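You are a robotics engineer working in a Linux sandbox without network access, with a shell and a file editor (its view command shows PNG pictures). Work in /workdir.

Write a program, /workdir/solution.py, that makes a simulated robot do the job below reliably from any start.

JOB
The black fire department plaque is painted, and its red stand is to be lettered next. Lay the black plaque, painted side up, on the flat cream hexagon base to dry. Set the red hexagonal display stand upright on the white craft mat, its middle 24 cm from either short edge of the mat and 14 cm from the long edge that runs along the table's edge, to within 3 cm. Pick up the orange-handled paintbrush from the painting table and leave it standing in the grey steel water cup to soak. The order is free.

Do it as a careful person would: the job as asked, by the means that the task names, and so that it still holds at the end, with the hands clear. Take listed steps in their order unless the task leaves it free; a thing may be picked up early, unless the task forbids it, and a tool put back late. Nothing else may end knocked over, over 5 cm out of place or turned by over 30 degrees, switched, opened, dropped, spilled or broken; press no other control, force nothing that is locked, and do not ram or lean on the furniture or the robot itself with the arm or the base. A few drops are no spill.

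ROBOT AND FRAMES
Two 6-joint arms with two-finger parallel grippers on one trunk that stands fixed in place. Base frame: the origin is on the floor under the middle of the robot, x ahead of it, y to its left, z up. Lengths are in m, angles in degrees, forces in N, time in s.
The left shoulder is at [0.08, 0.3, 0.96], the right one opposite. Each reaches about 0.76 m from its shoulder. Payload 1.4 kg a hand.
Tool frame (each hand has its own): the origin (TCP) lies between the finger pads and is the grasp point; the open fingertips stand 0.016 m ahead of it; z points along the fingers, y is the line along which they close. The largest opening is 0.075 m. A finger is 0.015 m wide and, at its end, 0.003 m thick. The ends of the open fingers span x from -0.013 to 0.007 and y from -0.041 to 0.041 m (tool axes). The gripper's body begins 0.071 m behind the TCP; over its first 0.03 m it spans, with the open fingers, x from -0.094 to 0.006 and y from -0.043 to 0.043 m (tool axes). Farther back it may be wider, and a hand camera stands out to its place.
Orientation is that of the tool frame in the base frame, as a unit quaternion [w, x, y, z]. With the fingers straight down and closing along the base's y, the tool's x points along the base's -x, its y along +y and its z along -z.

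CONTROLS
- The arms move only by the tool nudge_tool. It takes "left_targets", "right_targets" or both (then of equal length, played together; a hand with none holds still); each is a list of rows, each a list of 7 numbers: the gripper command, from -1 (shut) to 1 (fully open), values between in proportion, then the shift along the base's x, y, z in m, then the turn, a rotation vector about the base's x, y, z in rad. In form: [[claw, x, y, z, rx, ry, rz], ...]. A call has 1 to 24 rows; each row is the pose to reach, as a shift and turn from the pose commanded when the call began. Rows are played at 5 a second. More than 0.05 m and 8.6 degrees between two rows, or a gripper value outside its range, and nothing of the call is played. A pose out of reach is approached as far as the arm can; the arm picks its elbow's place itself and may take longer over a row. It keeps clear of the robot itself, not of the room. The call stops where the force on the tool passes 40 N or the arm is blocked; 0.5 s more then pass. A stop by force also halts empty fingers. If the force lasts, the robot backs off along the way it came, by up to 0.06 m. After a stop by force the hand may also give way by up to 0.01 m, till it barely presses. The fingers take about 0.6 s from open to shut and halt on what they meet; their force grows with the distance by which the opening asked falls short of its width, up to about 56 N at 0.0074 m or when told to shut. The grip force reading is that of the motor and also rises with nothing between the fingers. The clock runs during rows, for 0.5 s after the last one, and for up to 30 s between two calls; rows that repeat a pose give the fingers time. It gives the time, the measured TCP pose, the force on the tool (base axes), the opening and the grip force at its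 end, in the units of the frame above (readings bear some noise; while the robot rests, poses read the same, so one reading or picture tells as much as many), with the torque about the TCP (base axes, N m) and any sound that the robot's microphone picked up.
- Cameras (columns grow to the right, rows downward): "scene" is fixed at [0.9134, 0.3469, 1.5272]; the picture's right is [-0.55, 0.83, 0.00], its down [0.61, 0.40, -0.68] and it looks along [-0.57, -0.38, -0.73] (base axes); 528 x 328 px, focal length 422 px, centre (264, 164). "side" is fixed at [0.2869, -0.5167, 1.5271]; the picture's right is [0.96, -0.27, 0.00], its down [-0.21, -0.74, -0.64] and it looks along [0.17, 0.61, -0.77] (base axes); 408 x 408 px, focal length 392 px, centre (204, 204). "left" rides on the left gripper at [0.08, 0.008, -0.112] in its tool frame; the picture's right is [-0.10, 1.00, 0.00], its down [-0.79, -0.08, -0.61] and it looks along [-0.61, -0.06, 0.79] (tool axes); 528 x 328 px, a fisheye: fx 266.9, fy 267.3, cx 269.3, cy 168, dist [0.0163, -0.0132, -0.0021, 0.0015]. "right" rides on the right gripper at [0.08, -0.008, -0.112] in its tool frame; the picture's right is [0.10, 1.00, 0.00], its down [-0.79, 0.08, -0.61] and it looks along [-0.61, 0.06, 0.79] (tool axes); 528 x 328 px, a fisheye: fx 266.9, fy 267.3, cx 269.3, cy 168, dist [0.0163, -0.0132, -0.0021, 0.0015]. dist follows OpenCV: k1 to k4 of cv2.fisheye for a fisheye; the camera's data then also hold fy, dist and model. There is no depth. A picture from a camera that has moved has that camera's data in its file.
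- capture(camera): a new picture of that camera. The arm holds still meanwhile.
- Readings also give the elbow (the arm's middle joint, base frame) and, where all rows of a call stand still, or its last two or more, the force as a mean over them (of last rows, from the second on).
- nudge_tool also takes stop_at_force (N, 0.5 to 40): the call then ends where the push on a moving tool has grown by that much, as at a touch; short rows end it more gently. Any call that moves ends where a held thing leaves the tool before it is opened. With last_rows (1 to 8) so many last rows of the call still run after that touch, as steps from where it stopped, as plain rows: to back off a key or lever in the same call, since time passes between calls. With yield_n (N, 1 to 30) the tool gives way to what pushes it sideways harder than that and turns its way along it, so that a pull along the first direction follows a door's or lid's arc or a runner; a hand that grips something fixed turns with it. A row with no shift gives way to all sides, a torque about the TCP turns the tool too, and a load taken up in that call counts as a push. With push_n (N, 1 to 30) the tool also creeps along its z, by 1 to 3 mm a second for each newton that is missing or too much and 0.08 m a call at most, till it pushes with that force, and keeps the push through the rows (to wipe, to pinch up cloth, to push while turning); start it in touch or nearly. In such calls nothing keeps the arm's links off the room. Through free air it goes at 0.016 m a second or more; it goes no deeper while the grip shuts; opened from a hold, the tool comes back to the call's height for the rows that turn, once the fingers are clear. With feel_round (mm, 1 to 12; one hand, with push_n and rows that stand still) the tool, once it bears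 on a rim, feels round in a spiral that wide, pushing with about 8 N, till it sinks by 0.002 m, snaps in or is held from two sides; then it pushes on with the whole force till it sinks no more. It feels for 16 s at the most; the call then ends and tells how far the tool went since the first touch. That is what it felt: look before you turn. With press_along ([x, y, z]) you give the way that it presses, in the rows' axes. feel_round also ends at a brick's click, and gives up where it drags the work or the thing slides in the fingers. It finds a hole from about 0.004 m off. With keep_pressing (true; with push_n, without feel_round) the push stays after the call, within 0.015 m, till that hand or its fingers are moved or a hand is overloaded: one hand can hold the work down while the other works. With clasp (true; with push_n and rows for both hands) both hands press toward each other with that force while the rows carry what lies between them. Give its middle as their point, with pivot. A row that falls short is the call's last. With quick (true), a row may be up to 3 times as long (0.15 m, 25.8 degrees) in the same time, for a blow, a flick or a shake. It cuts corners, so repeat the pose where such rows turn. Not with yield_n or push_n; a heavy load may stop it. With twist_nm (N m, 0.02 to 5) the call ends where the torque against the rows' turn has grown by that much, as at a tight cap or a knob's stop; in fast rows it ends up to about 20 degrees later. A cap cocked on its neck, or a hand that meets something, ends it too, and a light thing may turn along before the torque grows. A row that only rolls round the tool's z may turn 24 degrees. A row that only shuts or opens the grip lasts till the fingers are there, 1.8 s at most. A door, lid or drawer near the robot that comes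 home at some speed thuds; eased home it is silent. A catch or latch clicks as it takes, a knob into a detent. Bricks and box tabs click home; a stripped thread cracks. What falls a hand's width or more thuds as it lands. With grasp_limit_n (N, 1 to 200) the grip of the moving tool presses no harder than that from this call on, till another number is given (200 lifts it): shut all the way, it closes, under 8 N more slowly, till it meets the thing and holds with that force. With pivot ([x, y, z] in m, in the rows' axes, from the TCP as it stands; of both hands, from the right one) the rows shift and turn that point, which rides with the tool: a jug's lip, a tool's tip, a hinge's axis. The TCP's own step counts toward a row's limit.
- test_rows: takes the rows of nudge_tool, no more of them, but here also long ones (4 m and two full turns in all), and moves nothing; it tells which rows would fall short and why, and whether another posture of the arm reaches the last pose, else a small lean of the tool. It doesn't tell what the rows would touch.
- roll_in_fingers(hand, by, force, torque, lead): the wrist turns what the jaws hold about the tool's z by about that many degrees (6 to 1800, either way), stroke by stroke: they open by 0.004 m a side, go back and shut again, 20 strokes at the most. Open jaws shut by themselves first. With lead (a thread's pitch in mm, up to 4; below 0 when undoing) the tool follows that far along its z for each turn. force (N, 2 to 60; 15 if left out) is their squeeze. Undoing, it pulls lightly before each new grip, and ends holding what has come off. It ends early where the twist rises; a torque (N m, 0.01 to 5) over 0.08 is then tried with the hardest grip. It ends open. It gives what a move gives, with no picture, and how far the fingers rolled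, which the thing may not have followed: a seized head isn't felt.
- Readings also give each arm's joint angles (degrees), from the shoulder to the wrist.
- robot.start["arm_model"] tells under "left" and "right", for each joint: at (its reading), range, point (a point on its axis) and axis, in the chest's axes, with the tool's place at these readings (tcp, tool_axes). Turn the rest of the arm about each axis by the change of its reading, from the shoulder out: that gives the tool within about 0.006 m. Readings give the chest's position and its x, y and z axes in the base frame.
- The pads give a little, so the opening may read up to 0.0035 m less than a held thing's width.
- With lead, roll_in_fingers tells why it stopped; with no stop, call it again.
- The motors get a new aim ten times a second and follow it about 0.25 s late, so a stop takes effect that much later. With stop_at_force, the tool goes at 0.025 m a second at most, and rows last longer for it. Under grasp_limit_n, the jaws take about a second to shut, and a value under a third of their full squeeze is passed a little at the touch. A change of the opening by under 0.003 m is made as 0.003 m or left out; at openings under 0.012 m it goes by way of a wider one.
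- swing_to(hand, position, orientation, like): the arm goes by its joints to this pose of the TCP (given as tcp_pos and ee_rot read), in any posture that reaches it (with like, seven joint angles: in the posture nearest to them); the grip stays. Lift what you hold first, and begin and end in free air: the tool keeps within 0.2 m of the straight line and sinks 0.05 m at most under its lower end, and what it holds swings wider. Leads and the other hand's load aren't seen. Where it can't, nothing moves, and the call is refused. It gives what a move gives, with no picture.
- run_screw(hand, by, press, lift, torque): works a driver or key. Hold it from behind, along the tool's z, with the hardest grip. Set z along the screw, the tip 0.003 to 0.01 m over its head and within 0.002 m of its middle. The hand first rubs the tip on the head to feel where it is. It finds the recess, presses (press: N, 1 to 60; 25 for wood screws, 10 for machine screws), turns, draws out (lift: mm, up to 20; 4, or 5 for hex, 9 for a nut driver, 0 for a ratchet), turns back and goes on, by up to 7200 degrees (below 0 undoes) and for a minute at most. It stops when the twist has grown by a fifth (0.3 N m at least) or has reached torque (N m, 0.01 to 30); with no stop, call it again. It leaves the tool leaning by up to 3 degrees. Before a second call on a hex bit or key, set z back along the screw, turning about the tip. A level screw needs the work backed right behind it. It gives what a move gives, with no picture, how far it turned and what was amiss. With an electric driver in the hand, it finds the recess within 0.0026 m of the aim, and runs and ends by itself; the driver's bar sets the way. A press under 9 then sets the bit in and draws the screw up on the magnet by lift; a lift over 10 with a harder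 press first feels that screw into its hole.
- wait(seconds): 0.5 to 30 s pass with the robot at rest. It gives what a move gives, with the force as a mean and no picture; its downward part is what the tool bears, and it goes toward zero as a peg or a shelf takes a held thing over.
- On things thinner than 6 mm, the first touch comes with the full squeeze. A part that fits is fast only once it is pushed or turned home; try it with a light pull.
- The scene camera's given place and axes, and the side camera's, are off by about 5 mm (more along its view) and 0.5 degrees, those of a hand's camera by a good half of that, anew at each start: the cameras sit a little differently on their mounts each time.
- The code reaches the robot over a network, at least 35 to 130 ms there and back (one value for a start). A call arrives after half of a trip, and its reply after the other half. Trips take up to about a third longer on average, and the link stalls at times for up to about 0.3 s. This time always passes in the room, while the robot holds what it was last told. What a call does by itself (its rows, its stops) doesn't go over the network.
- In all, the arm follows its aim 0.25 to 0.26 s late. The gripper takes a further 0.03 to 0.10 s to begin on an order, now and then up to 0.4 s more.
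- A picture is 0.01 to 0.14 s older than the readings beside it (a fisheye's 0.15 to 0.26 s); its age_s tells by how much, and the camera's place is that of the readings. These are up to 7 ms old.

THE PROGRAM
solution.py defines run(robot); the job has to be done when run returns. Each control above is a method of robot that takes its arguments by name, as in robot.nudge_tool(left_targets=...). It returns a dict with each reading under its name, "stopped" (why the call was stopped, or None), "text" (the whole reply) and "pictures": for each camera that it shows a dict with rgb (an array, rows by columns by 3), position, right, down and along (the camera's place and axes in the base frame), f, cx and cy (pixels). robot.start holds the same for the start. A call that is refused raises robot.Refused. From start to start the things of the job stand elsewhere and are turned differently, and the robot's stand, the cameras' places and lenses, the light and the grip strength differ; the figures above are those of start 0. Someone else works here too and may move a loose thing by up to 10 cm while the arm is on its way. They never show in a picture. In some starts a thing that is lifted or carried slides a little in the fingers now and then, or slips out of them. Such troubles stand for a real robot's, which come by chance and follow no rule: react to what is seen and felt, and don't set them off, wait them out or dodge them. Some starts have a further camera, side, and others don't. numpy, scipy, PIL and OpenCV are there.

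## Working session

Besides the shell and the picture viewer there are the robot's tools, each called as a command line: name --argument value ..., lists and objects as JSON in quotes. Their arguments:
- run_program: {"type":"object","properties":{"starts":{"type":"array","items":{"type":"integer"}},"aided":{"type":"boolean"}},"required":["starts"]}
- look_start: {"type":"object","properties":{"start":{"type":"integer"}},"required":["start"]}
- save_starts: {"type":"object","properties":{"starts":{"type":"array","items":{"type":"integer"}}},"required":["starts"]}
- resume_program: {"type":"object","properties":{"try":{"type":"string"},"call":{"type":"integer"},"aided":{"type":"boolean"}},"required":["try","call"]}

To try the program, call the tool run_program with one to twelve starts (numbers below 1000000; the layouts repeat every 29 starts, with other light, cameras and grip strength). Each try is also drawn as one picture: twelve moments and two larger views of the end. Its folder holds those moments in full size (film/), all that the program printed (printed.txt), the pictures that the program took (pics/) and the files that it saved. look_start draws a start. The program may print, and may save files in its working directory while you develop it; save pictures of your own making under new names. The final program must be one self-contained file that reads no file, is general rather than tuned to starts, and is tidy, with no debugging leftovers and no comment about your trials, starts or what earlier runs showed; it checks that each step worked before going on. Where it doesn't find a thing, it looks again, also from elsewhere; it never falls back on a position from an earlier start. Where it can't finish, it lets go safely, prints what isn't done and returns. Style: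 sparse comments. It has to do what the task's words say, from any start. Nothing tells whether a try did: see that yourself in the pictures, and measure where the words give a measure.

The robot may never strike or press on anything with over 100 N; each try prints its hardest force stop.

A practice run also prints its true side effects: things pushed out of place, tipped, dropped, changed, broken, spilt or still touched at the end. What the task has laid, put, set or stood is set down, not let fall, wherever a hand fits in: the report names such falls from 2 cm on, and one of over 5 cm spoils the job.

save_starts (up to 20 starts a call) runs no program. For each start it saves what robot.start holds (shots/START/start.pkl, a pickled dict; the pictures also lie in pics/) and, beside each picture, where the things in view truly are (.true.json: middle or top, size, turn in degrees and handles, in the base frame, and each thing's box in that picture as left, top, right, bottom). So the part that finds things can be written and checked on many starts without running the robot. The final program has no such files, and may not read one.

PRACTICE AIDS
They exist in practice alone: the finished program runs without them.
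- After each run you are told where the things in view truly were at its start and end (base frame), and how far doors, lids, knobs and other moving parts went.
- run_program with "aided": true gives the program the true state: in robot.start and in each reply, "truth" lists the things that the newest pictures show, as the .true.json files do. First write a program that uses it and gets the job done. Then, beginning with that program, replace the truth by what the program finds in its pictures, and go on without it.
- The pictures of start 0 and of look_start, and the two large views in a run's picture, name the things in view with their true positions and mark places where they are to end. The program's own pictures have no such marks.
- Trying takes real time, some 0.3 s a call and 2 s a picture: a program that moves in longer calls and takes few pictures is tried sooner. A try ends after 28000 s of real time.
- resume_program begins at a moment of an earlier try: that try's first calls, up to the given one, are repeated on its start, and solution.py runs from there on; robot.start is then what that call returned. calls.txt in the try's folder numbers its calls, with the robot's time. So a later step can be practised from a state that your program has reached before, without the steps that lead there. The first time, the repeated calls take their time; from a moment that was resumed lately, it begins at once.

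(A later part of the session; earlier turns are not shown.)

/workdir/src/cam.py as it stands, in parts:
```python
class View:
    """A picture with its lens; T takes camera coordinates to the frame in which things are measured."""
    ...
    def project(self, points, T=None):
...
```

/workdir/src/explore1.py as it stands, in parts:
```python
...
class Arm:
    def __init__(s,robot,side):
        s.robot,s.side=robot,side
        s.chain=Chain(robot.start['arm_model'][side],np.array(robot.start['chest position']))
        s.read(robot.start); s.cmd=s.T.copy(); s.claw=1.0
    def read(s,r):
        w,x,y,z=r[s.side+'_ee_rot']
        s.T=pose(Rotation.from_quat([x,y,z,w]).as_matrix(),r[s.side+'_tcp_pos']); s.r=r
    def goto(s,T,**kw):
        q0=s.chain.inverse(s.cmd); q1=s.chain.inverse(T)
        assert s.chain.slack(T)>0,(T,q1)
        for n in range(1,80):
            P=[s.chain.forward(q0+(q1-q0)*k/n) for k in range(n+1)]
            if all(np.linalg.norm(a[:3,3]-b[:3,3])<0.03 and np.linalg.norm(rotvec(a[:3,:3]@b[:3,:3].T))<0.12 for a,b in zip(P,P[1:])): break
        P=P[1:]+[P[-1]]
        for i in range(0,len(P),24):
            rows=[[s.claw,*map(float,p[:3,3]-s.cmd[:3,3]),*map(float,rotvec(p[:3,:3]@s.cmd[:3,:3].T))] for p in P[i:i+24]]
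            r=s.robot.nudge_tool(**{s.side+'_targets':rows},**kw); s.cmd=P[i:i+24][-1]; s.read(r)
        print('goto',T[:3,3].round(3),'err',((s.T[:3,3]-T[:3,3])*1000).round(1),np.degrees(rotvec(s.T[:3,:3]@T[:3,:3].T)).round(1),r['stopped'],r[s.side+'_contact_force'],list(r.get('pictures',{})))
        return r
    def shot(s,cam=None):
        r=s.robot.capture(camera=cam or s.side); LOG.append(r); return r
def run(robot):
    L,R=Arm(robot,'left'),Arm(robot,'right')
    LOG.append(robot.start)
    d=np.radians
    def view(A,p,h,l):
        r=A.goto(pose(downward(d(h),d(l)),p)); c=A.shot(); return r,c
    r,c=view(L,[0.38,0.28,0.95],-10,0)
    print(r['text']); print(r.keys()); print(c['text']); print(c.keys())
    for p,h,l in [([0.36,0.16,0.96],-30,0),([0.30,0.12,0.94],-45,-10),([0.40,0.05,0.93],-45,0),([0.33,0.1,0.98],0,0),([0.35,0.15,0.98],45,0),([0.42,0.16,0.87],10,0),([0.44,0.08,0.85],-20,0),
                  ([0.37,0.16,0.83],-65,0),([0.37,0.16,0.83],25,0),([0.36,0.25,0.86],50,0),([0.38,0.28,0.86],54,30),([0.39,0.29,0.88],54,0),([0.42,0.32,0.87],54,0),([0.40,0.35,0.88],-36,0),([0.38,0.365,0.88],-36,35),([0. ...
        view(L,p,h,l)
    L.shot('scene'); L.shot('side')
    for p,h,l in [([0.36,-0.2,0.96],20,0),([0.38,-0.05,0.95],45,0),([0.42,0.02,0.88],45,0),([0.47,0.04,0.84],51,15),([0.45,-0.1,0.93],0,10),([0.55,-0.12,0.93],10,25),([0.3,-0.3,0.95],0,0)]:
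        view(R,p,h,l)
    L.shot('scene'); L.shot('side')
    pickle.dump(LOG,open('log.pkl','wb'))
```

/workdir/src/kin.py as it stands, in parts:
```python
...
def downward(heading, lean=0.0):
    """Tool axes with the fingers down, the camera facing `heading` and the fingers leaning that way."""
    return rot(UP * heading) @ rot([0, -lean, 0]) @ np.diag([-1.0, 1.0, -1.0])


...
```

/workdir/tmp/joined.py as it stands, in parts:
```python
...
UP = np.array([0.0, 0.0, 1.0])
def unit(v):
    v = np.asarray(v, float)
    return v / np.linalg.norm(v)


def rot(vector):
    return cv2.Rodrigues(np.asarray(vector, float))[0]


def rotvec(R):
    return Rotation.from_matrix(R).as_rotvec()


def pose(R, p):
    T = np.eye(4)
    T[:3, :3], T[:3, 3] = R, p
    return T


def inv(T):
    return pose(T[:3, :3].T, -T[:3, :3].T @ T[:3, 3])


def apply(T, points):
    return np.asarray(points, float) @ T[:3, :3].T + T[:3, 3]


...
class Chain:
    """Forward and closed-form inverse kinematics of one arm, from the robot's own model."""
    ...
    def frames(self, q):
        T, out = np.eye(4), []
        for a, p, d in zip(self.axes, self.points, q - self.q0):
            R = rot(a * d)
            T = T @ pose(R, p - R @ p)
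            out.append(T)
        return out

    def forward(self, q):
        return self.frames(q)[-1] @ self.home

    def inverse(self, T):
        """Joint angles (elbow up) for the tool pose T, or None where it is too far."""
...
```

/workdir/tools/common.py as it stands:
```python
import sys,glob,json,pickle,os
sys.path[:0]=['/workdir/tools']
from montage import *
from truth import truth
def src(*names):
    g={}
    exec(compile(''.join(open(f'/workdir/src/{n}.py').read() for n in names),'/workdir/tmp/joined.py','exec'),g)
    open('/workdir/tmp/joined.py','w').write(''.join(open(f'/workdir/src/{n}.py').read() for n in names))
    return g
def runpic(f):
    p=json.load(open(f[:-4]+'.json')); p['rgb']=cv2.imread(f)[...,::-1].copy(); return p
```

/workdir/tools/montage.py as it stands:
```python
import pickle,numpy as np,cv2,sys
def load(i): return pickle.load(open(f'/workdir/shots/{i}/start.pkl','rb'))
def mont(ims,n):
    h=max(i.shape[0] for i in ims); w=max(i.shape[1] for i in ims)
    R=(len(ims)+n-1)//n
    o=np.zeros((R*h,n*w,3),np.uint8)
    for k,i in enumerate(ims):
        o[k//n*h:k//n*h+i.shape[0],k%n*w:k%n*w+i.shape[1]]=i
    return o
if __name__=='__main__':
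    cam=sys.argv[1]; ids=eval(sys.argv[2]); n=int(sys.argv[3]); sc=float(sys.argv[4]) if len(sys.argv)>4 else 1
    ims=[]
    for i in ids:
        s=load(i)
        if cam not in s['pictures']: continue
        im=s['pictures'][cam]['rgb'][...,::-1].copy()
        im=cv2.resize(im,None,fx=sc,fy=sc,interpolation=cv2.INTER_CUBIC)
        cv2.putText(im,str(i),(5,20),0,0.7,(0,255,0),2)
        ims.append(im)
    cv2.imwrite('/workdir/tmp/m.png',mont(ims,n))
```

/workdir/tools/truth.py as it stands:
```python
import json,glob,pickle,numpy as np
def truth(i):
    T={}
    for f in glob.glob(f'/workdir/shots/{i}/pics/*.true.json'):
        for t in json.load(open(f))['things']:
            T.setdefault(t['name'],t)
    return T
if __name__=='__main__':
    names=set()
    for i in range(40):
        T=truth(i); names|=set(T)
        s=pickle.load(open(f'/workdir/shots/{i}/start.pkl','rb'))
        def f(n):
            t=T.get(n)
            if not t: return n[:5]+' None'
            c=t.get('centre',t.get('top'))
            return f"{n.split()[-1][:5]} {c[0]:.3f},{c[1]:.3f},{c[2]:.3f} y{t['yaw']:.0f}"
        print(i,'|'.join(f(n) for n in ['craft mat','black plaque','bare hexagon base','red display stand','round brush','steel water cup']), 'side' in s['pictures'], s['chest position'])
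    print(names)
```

View /workdir/tmp/m.png

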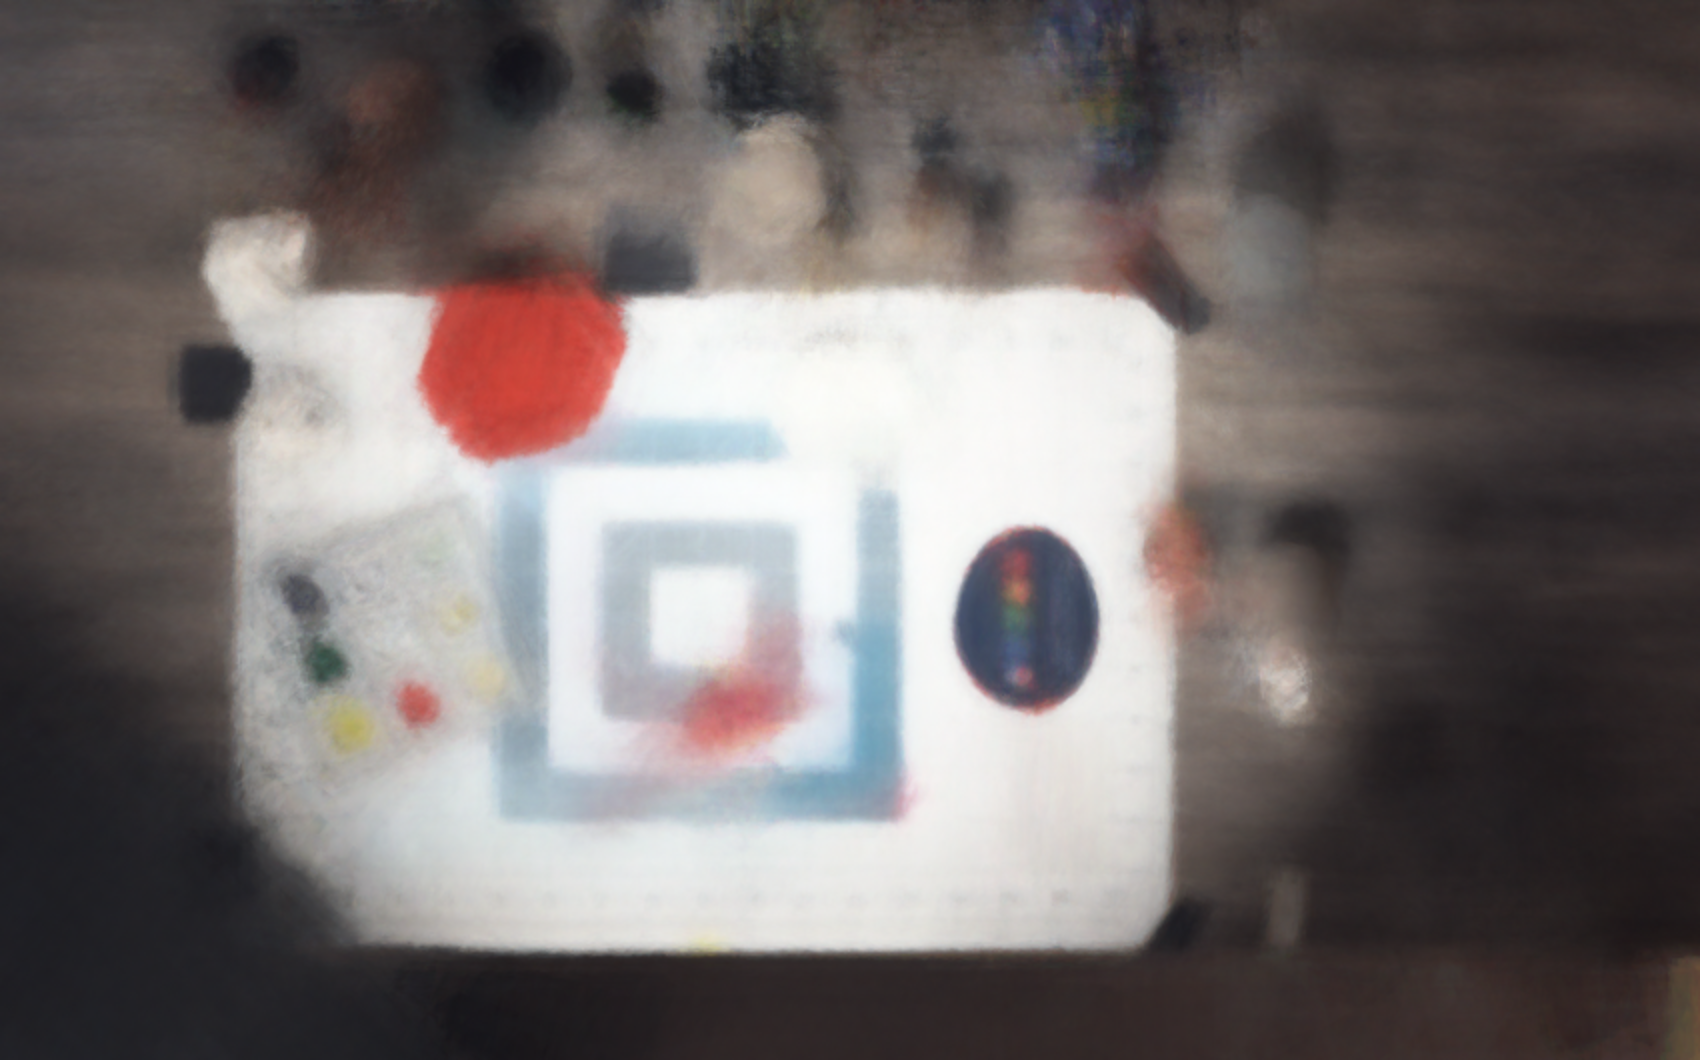

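```bash
cd /workdir && cat > src/mat.py <<'E'


def sample(image, pixels):
    """Bilinear lookup of an image at an array of pixels; zero outside."""
    flat = np.asarray(pixels, np.float32).reshape(-1, 2)
    n = len(flat)
    flat = np.concatenate([flat, np.zeros((-n % 256, 2), np.float32)]).reshape(-1, 256, 2)
    out = cv2.remap(image, flat, None, cv2.INTER_LINEAR).reshape((-1,) + image.shape[2:])
    return out[:n].reshape(np.shape(pixels)[:-1] + image.shape[2:])


def blur(image, sigma):
    return cv2.GaussianBlur(image, (0, 0), sigma)


def gradient(image):
    return np.dstack([cv2.Sobel(image, cv2.CV_32F, 1, 0), cv2.Sobel(image, cv2.CV_32F, 0, 1)]) / 8


def outline(corners, step, z=0.0):
    """Points along a counter-clockwise polygon, as (point, outward normal) pairs."""
    corners, out = np.asarray(corners, float), []
    for a, b in zip(corners, np.roll(corners, -1, 0)):
        n = max(1, round(np.linalg.norm(b - a) / step))
        d = unit(b - a)
        out += [[[*(a + (b - a) * (k + 0.5) / n), z], [d[1], -d[0], 0]] for k in range(n)]
    return np.array(out)


def rectangle(a, b):
    return np.array([[a, -b], [a, b], [-a, b], [-a, -b]]) / 2


def polygon(radius, n):
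    a = np.arange(n) * 2 * np.pi / n
    return np.column_stack([np.cos(a), np.sin(a)]) * radius


def edge_pixels(view, edges, T=None):
    """Pixels and picture normals of level edges."""
    P, N = edges[..., 0, :], edges[..., 1, :]
    p = view.project(P, T)
    t = view.project(P + 1e-3 * np.cross(UP, N), T) - p
    t /= np.linalg.norm(t, axis=-1, keepdims=True) + 1e-12
    return p, np.stack([-t[..., 1], t[..., 0]], -1)


MAT_SIZE = (0.470, 0.330)
MAT_FRAMES = [0.2032, 0.1524, 0.1016, 0.0508]
MAT_BADGE = ([0.161, 0.0], [0.0355, 0.0455])


def mat_edges(step):
    """The mat's border and print in its own frame; normals point to the brighter side."""
    flip = np.array([[1.0], [-1.0]])
    parts = [outline(rectangle(*MAT_SIZE), step) * flip]
    parts += [outline(rectangle(s, s), step) * flip ** k for k, s in enumerate(MAT_FRAMES)]
    parts.append(outline(polygon(np.array(MAT_BADGE[1]), round(0.26 / step)) + MAT_BADGE[0], step))
    return np.concatenate(parts)


def nearest_edges(image, p, n, reach, floor):
    """Offset along each normal to the likeliest rising edge, and how clear that edge is (0 to 1)."""
    step = max(0.5, reach / 12)
    s = np.arange(-reach - step, reach + 1.01 * step, step)
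    at = p[:, None] + s[:, None] * n[:, None]
    g = sample(image, at)
    along = (g * n[:, None]).sum(-1)
    along = np.where(along > 0.8 * np.linalg.norm(g, axis=-1), along, 0)
    a, b, c = along[:, :-2], along[:, 1:-1], along[:, 2:]
    clear = np.where((b >= a) & (b > c), b / (b + floor), 0)
    k = (clear * np.exp(-0.7 * (s[1:-1] / reach) ** 2)).argmax(1)
    a, b, c, clear = (x[np.arange(len(p)), k] for x in (a, b, c, clear))
    return s[k + 1] + step * 0.5 * (a - c) / np.minimum(a - 2 * b + c, -1e-9), clear


def nudged(T, x):
    return pose(rot(x[3:]) @ T[:3, :3], T[:3, 3] + x[:3])


def fit_camera(view, slopes, edges, T, prior, sigma, reaches):
    """Refine the camera pose on the mat's edges; gives pose, support and the pose's covariance."""
    for reach in reaches:
        p, n = edge_pixels(view, edges, T)
        off, clear = nearest_edges(slopes[reach > 4], p, n, reach, 0.012)
        goal, P = p + off[:, None] * n, edges[:, 0]
        J = np.stack([((view.project(P, nudged(T, d * 1e-4)) - p) * n).sum(1) for d in np.eye(6)], 1) / 1e-4
        pull = np.r_[prior[:3, 3] - T[:3, 3], rotvec(prior[:3, :3] @ T[:3, :3].T)]
        x, scale = np.zeros(6), max(0.6, reach / 3)
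        for _ in range(4):
            w = clear ** 2 / (1 + ((off - J @ x) / scale) ** 2) ** 2 / (2 * scale) ** 2
            H = J.T @ (J * w[:, None]) + np.diag(sigma ** -2)
            x = np.linalg.solve(H, J.T @ (w * off) + pull / sigma ** 2)
        T = nudged(T, x)
    return T, clear * np.exp(-0.5 * ((off - J @ x) / 0.8) ** 2), np.linalg.inv(H)
E
cat > tmp/t.py <<'E'
import sys,time; sys.path.insert(0,'tools')
from common import *
globals().update(src('kin','cam','mat'))
np.set_printoptions(precision=1,suppress=True,linewidth=200)
t=truth(0)['craft mat']
M=pose(rot(UP*np.radians(t['yaw'])),t['top'])@pose(np.eye(3),[0.002,0.0195,0])
E=mat_edges(0.006); Ec=mat_edges(0.015)
def register(v,guess):
    L=np.log(v.rgb[...,0].astype(np.float32)+25)
    sl=[gradient(blur(L,0.8)),gradient(blur(L,1.5))]
    g=sl[0]; g=blur(g/(np.linalg.norm(g,axis=-1,keepdims=True)+0.02),3)
    p,n=edge_pixels(v,Ec,guess)
    a=np.radians(np.arange(-7.5,7.6,1.25))
    C=[nudged(guess,np.array([0,0,0,x,y,z])) for x in a for y in a for z in a[::2]]
    sc=np.array([(sample(g,v.project(Ec[:,0],T))*n).sum() for T in C])
    best=None
    for k in np.argsort(-sc)[:6]:
        T,s,cov=fit_camera(v,sl,E,C[k],guess,np.array([.02]*3+[.1]*3),[9,7,5,3,2,2])
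        if best is None or s.sum()>best[1].sum(): best=T,s,cov
    return best
ims=[];out=[]
for f in sorted(glob.glob('runs/003_start0/pics/*left.png'))[1:]+sorted(glob.glob('runs/003_start0/pics/*right.png'))[1:]:
    v=View(runpic(f)); t0=time.time()
    T,s,cov=register(v,inv(M)@v.told); v.T=T
    W=M@T
    mount=np.array([0.08,0.008 if 'left' in f else -0.008,-0.112])
    axes=np.array([[-0.10,1,0],[-0.79,-0.08,-0.61],[-0.61,-0.06,0.79]]).T
    tcp_cam=-axes.T@mount
    print(f[-13:],round(s.sum()),'dpos',(W[:3,3]-v.told[:3,3])*1e3,'dtcp',(apply(W,tcp_cam)-apply(v.told,tcp_cam))*1e3,'drot',np.degrees(rotvec(W[:3,:3]@v.told[:3,:3].T)),'in tool',axes@np.degrees(rotvec(v.told[:3,:3].T@W[:3,:3])),'sd',np.sqrt(np.diag(cov))*[1e3,1e3,1e3,57,57,57],round(time.time()-t0,2))
    im=v.rgb[...,::-1].copy()
    for p,x in zip(v.project(E[:,0]),s): cv2.circle(im,tuple(np.round(p*8).astype(int)),8,(0,200,0) if x>0.3 else (0,0,255),-1,cv2.LINE_AA,3)
    ims.append(im); out.append((f,T,s.sum()))
pickle.dump(out,open('tmp/reg0.pkl','wb'))
cv2.imwrite('tmp/m.png',mont(ims[:12],3))
E
python3 tmp/t.py
```

```text
/002_left.png 328 dpos [-5.   0.4 -3.1] dtcp [-0.9 -7.5  1.6] drot [-0.4 -3.3 -5.2] in tool [-0.2 -3.4  5.1] sd [0.8 1.4 0.7 0.2 0.1 0.1] 0.16
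/004_left.png 288 dpos [-3.  -5.9 -4.3] dtcp [ -2.1 -14.5   0.3] drot [-1.3 -3.  -5.3] in tool [-0.3 -3.3  5.3] sd [1.2 1.5 0.8 0.2 0.2 0.1] 0.14
/006_left.png 317 dpos [-2.8 -8.2 -8.5] dtcp [ -2.8 -17.8  -4.2] drot [-2.9 -2.3 -5.2] in tool [-0.4 -3.7  5.2] sd [1.1 1.2 0.9 0.2 0.2 0.1] 0.14
/009_left.png 174 dpos [-2.3 -8.1 -6. ] dtcp [ -3.5 -16.3  -1.6] drot [-1.8 -2.6 -5.4] in tool [-0.6 -3.1  5.4] sd [1.4 1.6 1.2 0.2 0.3 0.2] 0.14
/011_left.png 344 dpos [-6.5 -5.2 -5.3] dtcp [ -2.7 -16.5  -1.1] drot [-1.9 -2.6 -5.4] in tool [ 1.9 -2.7  5.3] sd [1.3 1.4 1.2 0.2 0.2 0.1] 0.15
/013_left.png 352 dpos [-15.1  -4.6  -1.8] dtcp [ -3.7 -14.6   1. ] drot [-1.7 -3.5 -5.7] in tool [ 3.7 -1.4  5.7] sd [1.1 1.2 0.7 0.2 0.1 0.1] 0.14
/016_left.png 252 dpos [-8.7 -1.6 -2.9] dtcp [ -2.9 -11.9   1.4] drot [-1.3 -3.  -5.4] in tool [ 1.8 -2.7  5.4] sd [0.8 0.8 0.5 0.2 0.1 0.1] 0.15
/018_left.png 186 dpos [-3.6 -3.1 -4.8] dtcp [ -2.2 -12.9  -0.3] drot [-1.5 -2.6 -5.2] in tool [ 0.6 -3.   5.2] sd [0.7 0.8 0.5 0.2 0.2 0.2] 0.14
/020_left.png 263 dpos [-0.3 -7.6 -2.6] dtcp [ -1.8 -13.1   1. ] drot [-1.6 -3.  -5.3] in tool [-2.  -2.7  5.3] sd [0.5 0.5 0.4 0.1 0.1 0.1] 0.14
/023_left.png 265 dpos [-10.6  -1.5  -2.5] dtcp [ -2.5 -12.3   1.4] drot [-1.6 -3.2 -5.6] in tool [ 2.7 -2.3  5.6] sd [0.6 0.5 0.5 0.1 0.1 0.1] 0.14
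/025_left.png 239 dpos [-13.6  -1.4  -1.6] dtcp [-1.5 -9.1  1.8] drot [-0.8 -3.7 -5.4] in tool [ 3.4 -1.8  5.4] sd [0.5 0.9 0.4 0.2 0.1 0.1] 0.14
/027_left.png 170 dpos [-11.2  -2.8   2.6] dtcp [-2.5 -9.7  4.4] drot [ 0.1 -1.  -4.8] in tool [ 3.  -0.8  3.8] sd [0.8 0.7 0.5 0.2 0.1 0.2] 0.14
/030_left.png 210 dpos [-15.4  -2.   -2.6] dtcp [-2.1 -7.9  1.6] drot [-0.  -4.  -5.5] in tool [ 3.4 -2.3  5.5] sd [0.7 1.1 0.4 0.2 0.1 0.1] 0.14
/032_left.png 151 dpos [-15.4  -0.8  -2.5] dtcp [-2.2 -6.3  1.8] drot [ 0.2 -3.9 -5.6] in tool [ 3.1 -2.5  5.5] sd [1.  1.3 0.5 0.3 0.2 0.1] 0.14
/034_left.png 275 dpos [-3.3  0.7 -1. ] dtcp [-1.3 -4.7  2.9] drot [ 0.1 -3.7 -5.3] in tool [-2.3 -2.9  5.3] sd [0.7 1.  1.  0.2 0.1 0.1] 0.15
/037_left.png 323 dpos [-0.1  3.6  5.9] dtcp [-2.7 -1.2  9.4] drot [ 4.  -5.4 -4.6] in tool [-2.7 -2.1  7.4] sd [0.7 0.9 1.  0.2 0.1 0.1] 0.14
/039_left.png 311 dpos [-4.8  3.5  3.9] dtcp [-2.7 -3.8 10.3] drot [ 3.  -3.2 -4.6] in tool [-0.3 -3.2  5.5] sd [0.4 1.  0.6 0.2 0.1 0.1] 0.13
/041_left.png 341 dpos [-6.7  2.1 -2.4] dtcp [-1.3 -5.6  2.5] drot [ 0.  -3.4 -5.3] in tool [-0.  -3.4  5.3] sd [0.8 1.8 0.9 0.3 0.2 0.1] 0.14
/044_left.png 249 dpos [-16.2   1.4  -2.8] dtcp [-5.3 -1.1  2.8] drot [ 2.  -3.2 -5.5] in tool [ 0.8 -3.8  5.4] sd [1.  2.7 1.7 0.4 0.2 0.2] 0.14
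048_right.png 316 dpos [-1.4 -3.5 -5.1] dtcp [-0.1  1.  -2.3] drot [ 0.9 -1.8  2.6] in tool [ 0.2 -2.  -2.6] sd [2.  1.1 2.2 0.2 0.2 0.2] 0.13
050_right.png 315 dpos [-1.5 -2.9 -5.2] dtcp [-2.1  0.1 -3.4] drot [ 0.7 -1.3  2.4] in tool [ 0.7 -1.3 -2.4] sd [1.2 0.9 1.5 0.2 0.2 0.1] 0.14
```

View /workdir/tmp/m.png

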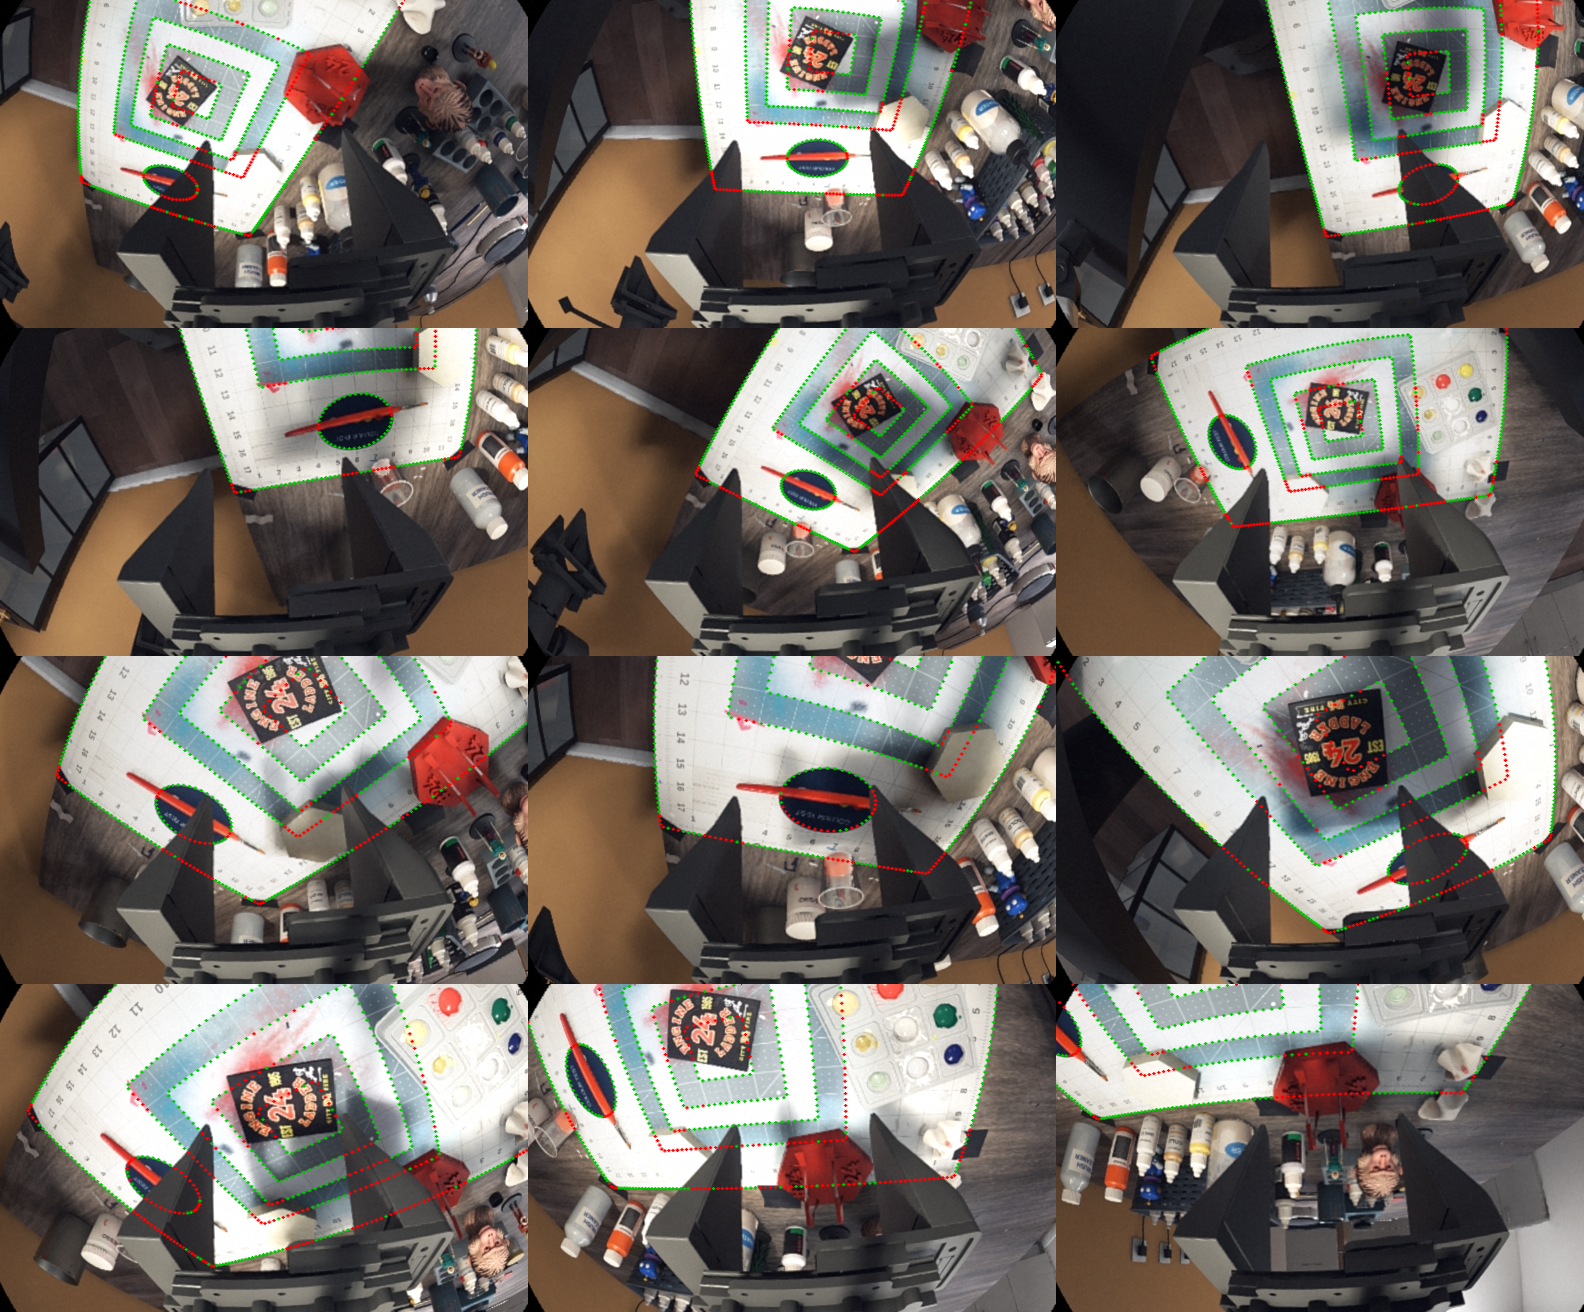

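```bash
cd /workdir && cat > tmp/t2.py <<'E'
import sys,time; sys.path.insert(0,'tools')
from common import *
globals().update(src('kin','cam','mat'))
np.set_printoptions(precision=2,suppress=True,linewidth=200)
out=pickle.load(open('tmp/reg0.pkl','rb'))
# rects as (left,right,bottom,top)
R=np.array([[-.235,.235,-.165,.165]]+[[-s/2,s/2,-s/2,s/2] for s in MAT_FRAMES]); B=np.array([0.161,0,0.0355,0.0455])
flip = np.array([[1.0], [-1.0]])
def edges():
    parts=[];lab=[]
    for k,(l,r,b,t) in enumerate(R):
        e=outline([[r,b],[r,t],[l,t],[l,b]],0.004)
        lab+= [4*k+(1 if n[0]>.5 else 0 if n[0]<-.5 else 3 if n[1]>.5 else 2) for n in e[:,1]]
        parts.append(e*flip**(k+1))
    e=outline(polygon(B[2:],64)+B[:2],0.004); parts.append(e); lab+=[20]*len(e)
    return np.concatenate(parts),np.array(lab)
V=[]
for f,T,s in out:
    v=View(runpic(f)); v.T=T; L=(v.rgb[...,0].astype(np.float32)/255)
    v.sl=[gradient(blur(L,0.7)),gradient(blur(L,1.5))]; V.append(v)
for it in range(12):
    E,lab=edges(); D=[];W=[]
    for v in V:
        v.T,s,c=fit_camera(v,v.sl,E,v.T,v.T,np.array([.02]*3+[.1]*3),[3,2])
        p,n=edge_pixels(v,E); off,cl=nearest_edges(v.sl[0],p,n,3.5,0.012)
        k=((v.project(E[:,0]+1e-3*E[:,1])-p)*n).sum(1)
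        D.append(off/k*1e-3); W.append((cl>0.4)*k**2)
    D=np.array(D);W=np.array(W)
    def wmed(d,w):
        o=np.argsort(d); return d[o][np.searchsorted(np.cumsum(w[o]),w.sum()/2)]
    for j in range(20):
        m=lab==j; R[j//4,j%4]+=wmed(D[:,m].ravel(),W[:,m].ravel())*E[m][0,1,(j%4)//2]
    m=lab==20; N=E[m,1,:2]; A=np.c_[N,N*(E[m,0,:2]-B[:2])/B[2:]]
    d=np.array([wmed(D[:,i],W[:,i]) for i in np.where(m)[0]]); B+=np.linalg.lstsq(A,d,rcond=None)[0]
print(R*1e3,B*1e3)
pickle.dump([(f,v.T,s) for (f,_,s),v in zip(out,V)],open('tmp/reg1.pkl','wb'))
res=0.0004
U,Vv=np.meshgrid(np.arange(-.26,.27,res),np.arange(.19,-.18,-res)); P=np.dstack([U,Vv,0*U]); st=[]
for v in V:
    px=v.project(P).astype(np.float32); im=cv2.remap(v.rgb,px[...,0],px[...,1],cv2.INTER_CUBIC).astype(np.float16)
    ok=(px[...,0]>0)&(px[...,1]>0)&(px[...,0]<527)&(px[...,1]<150); im[~ok]=np.nan; st.append(im)
m=np.concatenate([np.nanmedian(np.array([x[k:k+50] for x in st],np.float32),0) for k in range(0,len(U),50)])
cv2.imwrite('tmp/m.png',np.nan_to_num(m)[...,::-1].astype(np.uint8))
E
python3 tmp/t2.py 2>&1 | grep -v -i -e Warn -e nanmed
```

```text
[[-235.98  235.72 -164.95  164.14]
 [-101.15  100.91 -101.04  101.01]
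 [ -76.59   76.32  -76.34   76.51]
 [ -50.61   50.17  -50.39   50.36]
 [ -26.28   25.45  -32.83   25.83]] [162.59   0.53  36.35  46.76]
```

View /workdir/tmp/m.png

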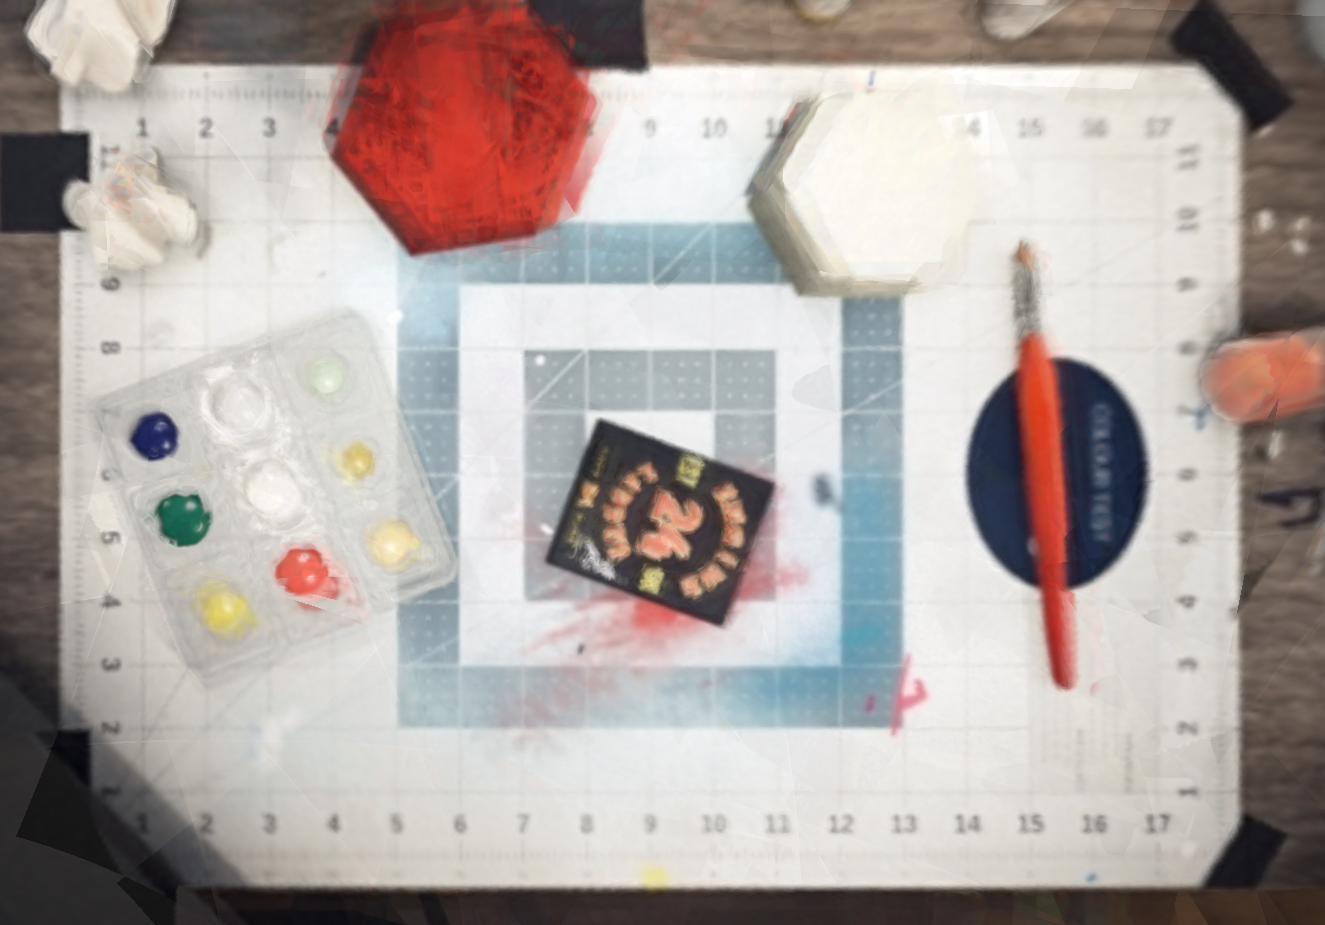

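```bash
cd /workdir && sed -i 's/^MAT_SIZE = .*/MAT_SIZE = (0.471, 0.329)/; s/^MAT_FRAMES = .*/MAT_FRAMES = [0.2021, 0.1529, 0.1008, 0.0516]/; s/^MAT_BADGE = .*/MAT_BADGE = ([0.1625, 0.0004], [0.0363, 0.0467])/' src/mat.py && cat > tmp/t3.py <<'E'
import sys,time; sys.path.insert(0,'tools')
from common import *
from scipy.optimize import least_squares
globals().update(src('kin','cam','mat'))
np.set_printoptions(precision=1,suppress=True,linewidth=200)
out=[o for o in pickle.load(open('tmp/reg1.pkl','rb')) if 'left' in o[0]]
s=load(0); ch=Chain(s['arm_model']['left'],np.array(s['chest position']))
v0=View(s['pictures']['left']); mount=inv(ch.home)@v0.told; print(mount*1000)
t=truth(0)['craft mat']
M=pose(rot(UP*np.radians(t['yaw'])),t['top'])@pose(np.eye(3),[0.002,0.0195,0])
Q=[ch.inverse(View(runpic(f)).told@inv(mount)) for f,_,_ in out]
def torque(q):
    F=ch.frames(q); m=[0,1.2,1.0,0.4,0.4,0.8]
    pts=[apply(F[i],ch.points[min(i+1,5)]*0.5+ch.points[i]*0.5) for i in range(6)]; pts[5]=apply(F[5]@ch.home,[-0.035,0,-0.08])
    return np.array([sum(np.cross(pts[j]-apply(F[i],ch.points[i]),-UP*9.8*m[j])@(F[i][:3,:3]@ch.axes[i]) for j in range(i,6)) for i in range(6)])
TQ=[torque(q) for q in Q]
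for mode in ['off','off+mount','off+mount+flex','off+mount+flex+mat']:
    def res(x,raw=False):
        r=[]
        for q,tq,(f,T,_) in zip(Q,TQ,out):
            C=ch.forward(q+x[:6]+(x[12:18]*tq if 'flex' in mode else 0))@(nudged(mount,x[6:12]) if 'mount' in mode else mount)
            W=(nudged(M,np.r_[x[18:21],0,0,x[21]]) if 'mat' in mode else M)@T
            a,b=W@inv(mount),C@inv(mount)
            r.append(np.r_[(a[:3,3]-b[:3,3])*1e3,np.degrees(rotvec(a[:3,:3]@b[:3,:3].T))*4])
        return np.array(r) if raw else np.r_[np.ravel(r),x*np.r_[[20]*6,[500]*3,[300]*3,[50]*6,[100]*4]]
    x=least_squares(res,np.zeros(22)).x
    print(mode,np.degrees(x[:6]),x[6:9]*1e3,np.degrees(x[9:12]),np.degrees(x[12:18]),x[18:21]*1e3,np.degrees(x[21]),'rms',res(x,True).std(0))
    if mode in('off+mount+flex',): 
        for q,tq,r in zip(Q,TQ,res(x,True)): print(np.degrees(q).round(),tq,r[:3],r[3:]/4)
E
python3 tmp/t3.py
```

```text
[[ -98.5 -787.6 -608.3   80. ]
 [ 995.1  -78.4  -59.7    7.8]
 [  -0.6 -611.2  791.5 -111.3]
 [   0.     0.     0.  1000. ]]
off [ 1.6 -2.7  3.1 -3.8 -0.6 -3.9] [0. 0. 0.] [0. 0. 0.] [0. 0. 0. 0. 0. 0.] [0. 0. 0.] 0.0 rms [2.7 4.2 3.1 1.7 1.2 0.8]
off+mount [ 1.3 -2.1  3.7 -5.2 -0.6 -4.1] [ 1.4 -2.1 -6.8] [-0.1  0.2  0.1] [0. 0. 0. 0. 0. 0.] [0. 0. 0.] 0.0 rms [2.6 3.8 2.9 1.3 0.9 0.7]
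off+mount+flex [ 1.2 -4.5  4.2 -4.9 -0.7 -4.1] [ 0.9 -2.3 -4.5] [-0.1  0.3  0.1] [ 0.   0.2 -0.1  0.7  1.1 -0. ] [0. 0. 0.] 0.0 rms [2.5 3.9 1.3 1.3 1.4 0.7]
[ 4. 21. 87. 72. 90. -5.] [ 0.   8.2  5.2  0.1 -0.   0. ] [-2.6  1.3 -0.1] [-0.1  0.2  0.2]
[26. 22. 81. 76. 90. -4.] [ 0.   8.5  5.3  0.1 -0.   0. ] [-0.8 -4.4 -0.2] [0.  0.  0.1]
[38. 25. 84. 79. 91. -6.] [ 0.   8.5  5.  -0.2 -0.  -0. ] [-0.5 -8.5 -1.4] [-0.2  0.1  0.2]
[37. 47. 50. 83. 90. -8.] [ 0.  11.3  5.2  0.1 -0.   0. ] [-2.5 -3.3 -0.8] [-0.2 -0.6 -0. ]
[33. 23. 77. 80. 90. 32.] [0.  8.5 5.3 0.1 0.  0. ] [-0.2 -6.3 -1. ] [ 0. -0. -0.]
[20. 16. 87. 78. 90. 65.] [0.  7.6 5.3 0.1 0.1 0. ] [-0.6 -3.8  0.2] [-0.1 -0.  -0.2]
[18. 37. 81. 63. 90. 28.] [ 0.  10.1  5.1  0.1  0.   0. ] [-0.9 -1.  -0.1] [-0.2 -0.3 -0.1]
[29. 53. 57. 70. 90. 10.] [ 0.  11.8  5.3  0.1  0.  -0. ] [-0.3 -0.6  0.2] [-0.4 -0.5  0.2]
[ 29.  30. 102.  49.  90. -36.] [ 0.   8.8  4.7  0.1 -0.  -0. ] [ 0.4 -5.  -1.4] [0.1 0.  0.2]
[ 19.  30. 103.  48.  90.  44.] [0.  8.8 4.6 0.1 0.  0. ] [ 1.6 -3.2 -1.4] [-0.1 -0.2 -0.2]
[  3.  18. 112.  50.  90.  52.] [ 0.   7.4  4.8  0.1  0.1 -0. ] [-0.2  0.3 -0.4] [-0.2  0.  -0.1]
[ 11.  10. 123.  34. 117.  61.] [ 0.   6.4  5.1  0.5 -0.3  0. ] [0.3 1.9 0.9] [0.5 0.8 0.4]
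[ -4.  21. 102.  56.  91.  50.] [0.  8.  5.  0.1 0.  0. ] [-2.2  2.4 -0.5] [-0.2 -0.1 -0.1]
[-8. 29. 93. 57. 91. 46.] [0.  9.1 5.  0.1 0.  0. ] [-3.9  4.3 -0.5] [-0.2 -0.3 -0.1]
[ -4.  27.  95.  59.  90. -39.] [ 0.   8.8  5.   0.1 -0.  -0. ] [-4.4  2.7 -0.5] [-0.1  0.   0.2]
[-20.   4. 126.  28.  62. -50.] [ 0.   6.   5.3  0.7  0.3 -0. ] [-1.4  3.3  2.7] [ 0.5 -0.5  0.1]
[ -7.  -5. 136.  20.  86.  -6.] [ 0.   4.8  5.6  0.9  0.  -0. ] [0.8 3.4 3.6] [0.6 0.4 0.4]
[-5. 15. 90. 75. 90. -5.] [ 0.   7.4  5.3  0.1 -0.  -0. ] [-3.7  2.4  0.4] [-0.3  0.3  0.1]
[-39.   4. 103.  73.  90.   6.] [0.  5.9 5.3 0.1 0.  0. ] [-9.5  6.   0.9] [-0.8  0.4 -0.1]
off+mount+flex+mat [-0.1 -0.1  0.  -4.  -0.7 -5.7] [ 0.4 -2.8  0.4] [-0.   0.3  0.1] [ 0.   0.   0.   0.3  0.1 -0. ] [15.3  6.3 -5.3] -0.23335939410693862 rms [0.5 0.5 0.4 0.6 0.4 0.6]
```

```bash
cd /workdir && python3 - <<'E'
s=open('src/explore1.py').read()
head=s[:s.index('def run(robot)')].replace("        print('goto'","        s.log.append((s.cmd.copy(),s.T.copy(),r[s.side+'_contact_force']))\n        if s.verbose: print('goto'").replace("s.claw=1.0","s.claw=1.0; s.log=[]; s.verbose=False")
open('src/explore2.py','w').write(head+'''
def run(robot):
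    L,R=Arm(robot,'left'),Arm(robot,'right')
    d=np.radians
    def go(A,p,h,l,**k): return A.goto(pose(downward(d(h),d(l)),p),**k)
    go(L,[0.38,0.28,0.97],0,0)
    go(R,[0.36,-0.25,0.97],0,0)
    go(R,[0.36,-0.15,0.95],0,0)
    go(L,[0.36,0.16,1.03],-90,45); L.shot()
    go(R,[0.36,-0.15,0.95],90,0); L.shot()
    go(R,[0.36,-0.15,0.95],-90,0); L.shot()
    go(R,[0.36,-0.15,0.95],0,0); R.claw=-1; go(R,[0.36,-0.15,0.95],0,0); L.shot(); R.shot()
    go(R,[0.3,-0.3,0.97],0,0)
    go(L,[0.36,0.16,0.97],0,10)
    rng=np.random.default_rng(0)
    for k in range(14):
        p=np.array([0.40,0.14,0.90])+rng.uniform(-1,1,3)*[0.06,0.06,0.03]; h,l=rng.uniform(-70,30),rng.uniform(5,25)
        T=pose(downward(d(h),d(l)),p); L.goto(T)
        for j in range(3):
            L.goto(pose(T[:3,:3]@L.T[:3,:3].T@L.cmd[:3,:3],L.cmd[:3,3]+T[:3,3]-L.T[:3,3]))
            print(k,j,((L.T[:3,3]-T[:3,3])*1e3).round(1),np.degrees(rotvec(L.T[:3,:3]@T[:3,:3].T)).round(1))
    pickle.dump((L.log,R.log,robot.start),open('log2.pkl','wb'))
    L.verbose=True
    go(L,[0.37,0.07,0.85],-30,10); L.shot()
    for z in [0.81,0.80,0.79,0.785,0.78,0.777,0.774,0.771,0.768,0.765,0.762]:
        go(L,[0.37,0.07,z],-30,10)
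    L.shot()
    go(L,[0.37,0.07,0.81],-30,10)
    r=go(L,[0.37,0.07,0.76],-30,10,stop_at_force=5); print(r['text'])
    L.shot()
    r=robot.nudge_tool(left_targets=[[1,0,0,0,0,0,0]]*2); print(r['left_tcp_pos'],r['left_contact_force'])
    r=robot.nudge_tool(left_targets=[[1,0,0,0.03,0,0,0]]*2); print(r['left_tcp_pos'],r['left_contact_force'])
    r=robot.nudge_tool(left_targets=[[-1,0,0,0,0,0,0]]*2); print(r['text']); L.shot()
    r=robot.nudge_tool(left_targets=[[0,0,0,0,0,0,0]]*2); print(r['left_opening']); L.shot()
''')
E
cat src/kin.py src/explore2.py > solution.py
```

```text
(no output)
```

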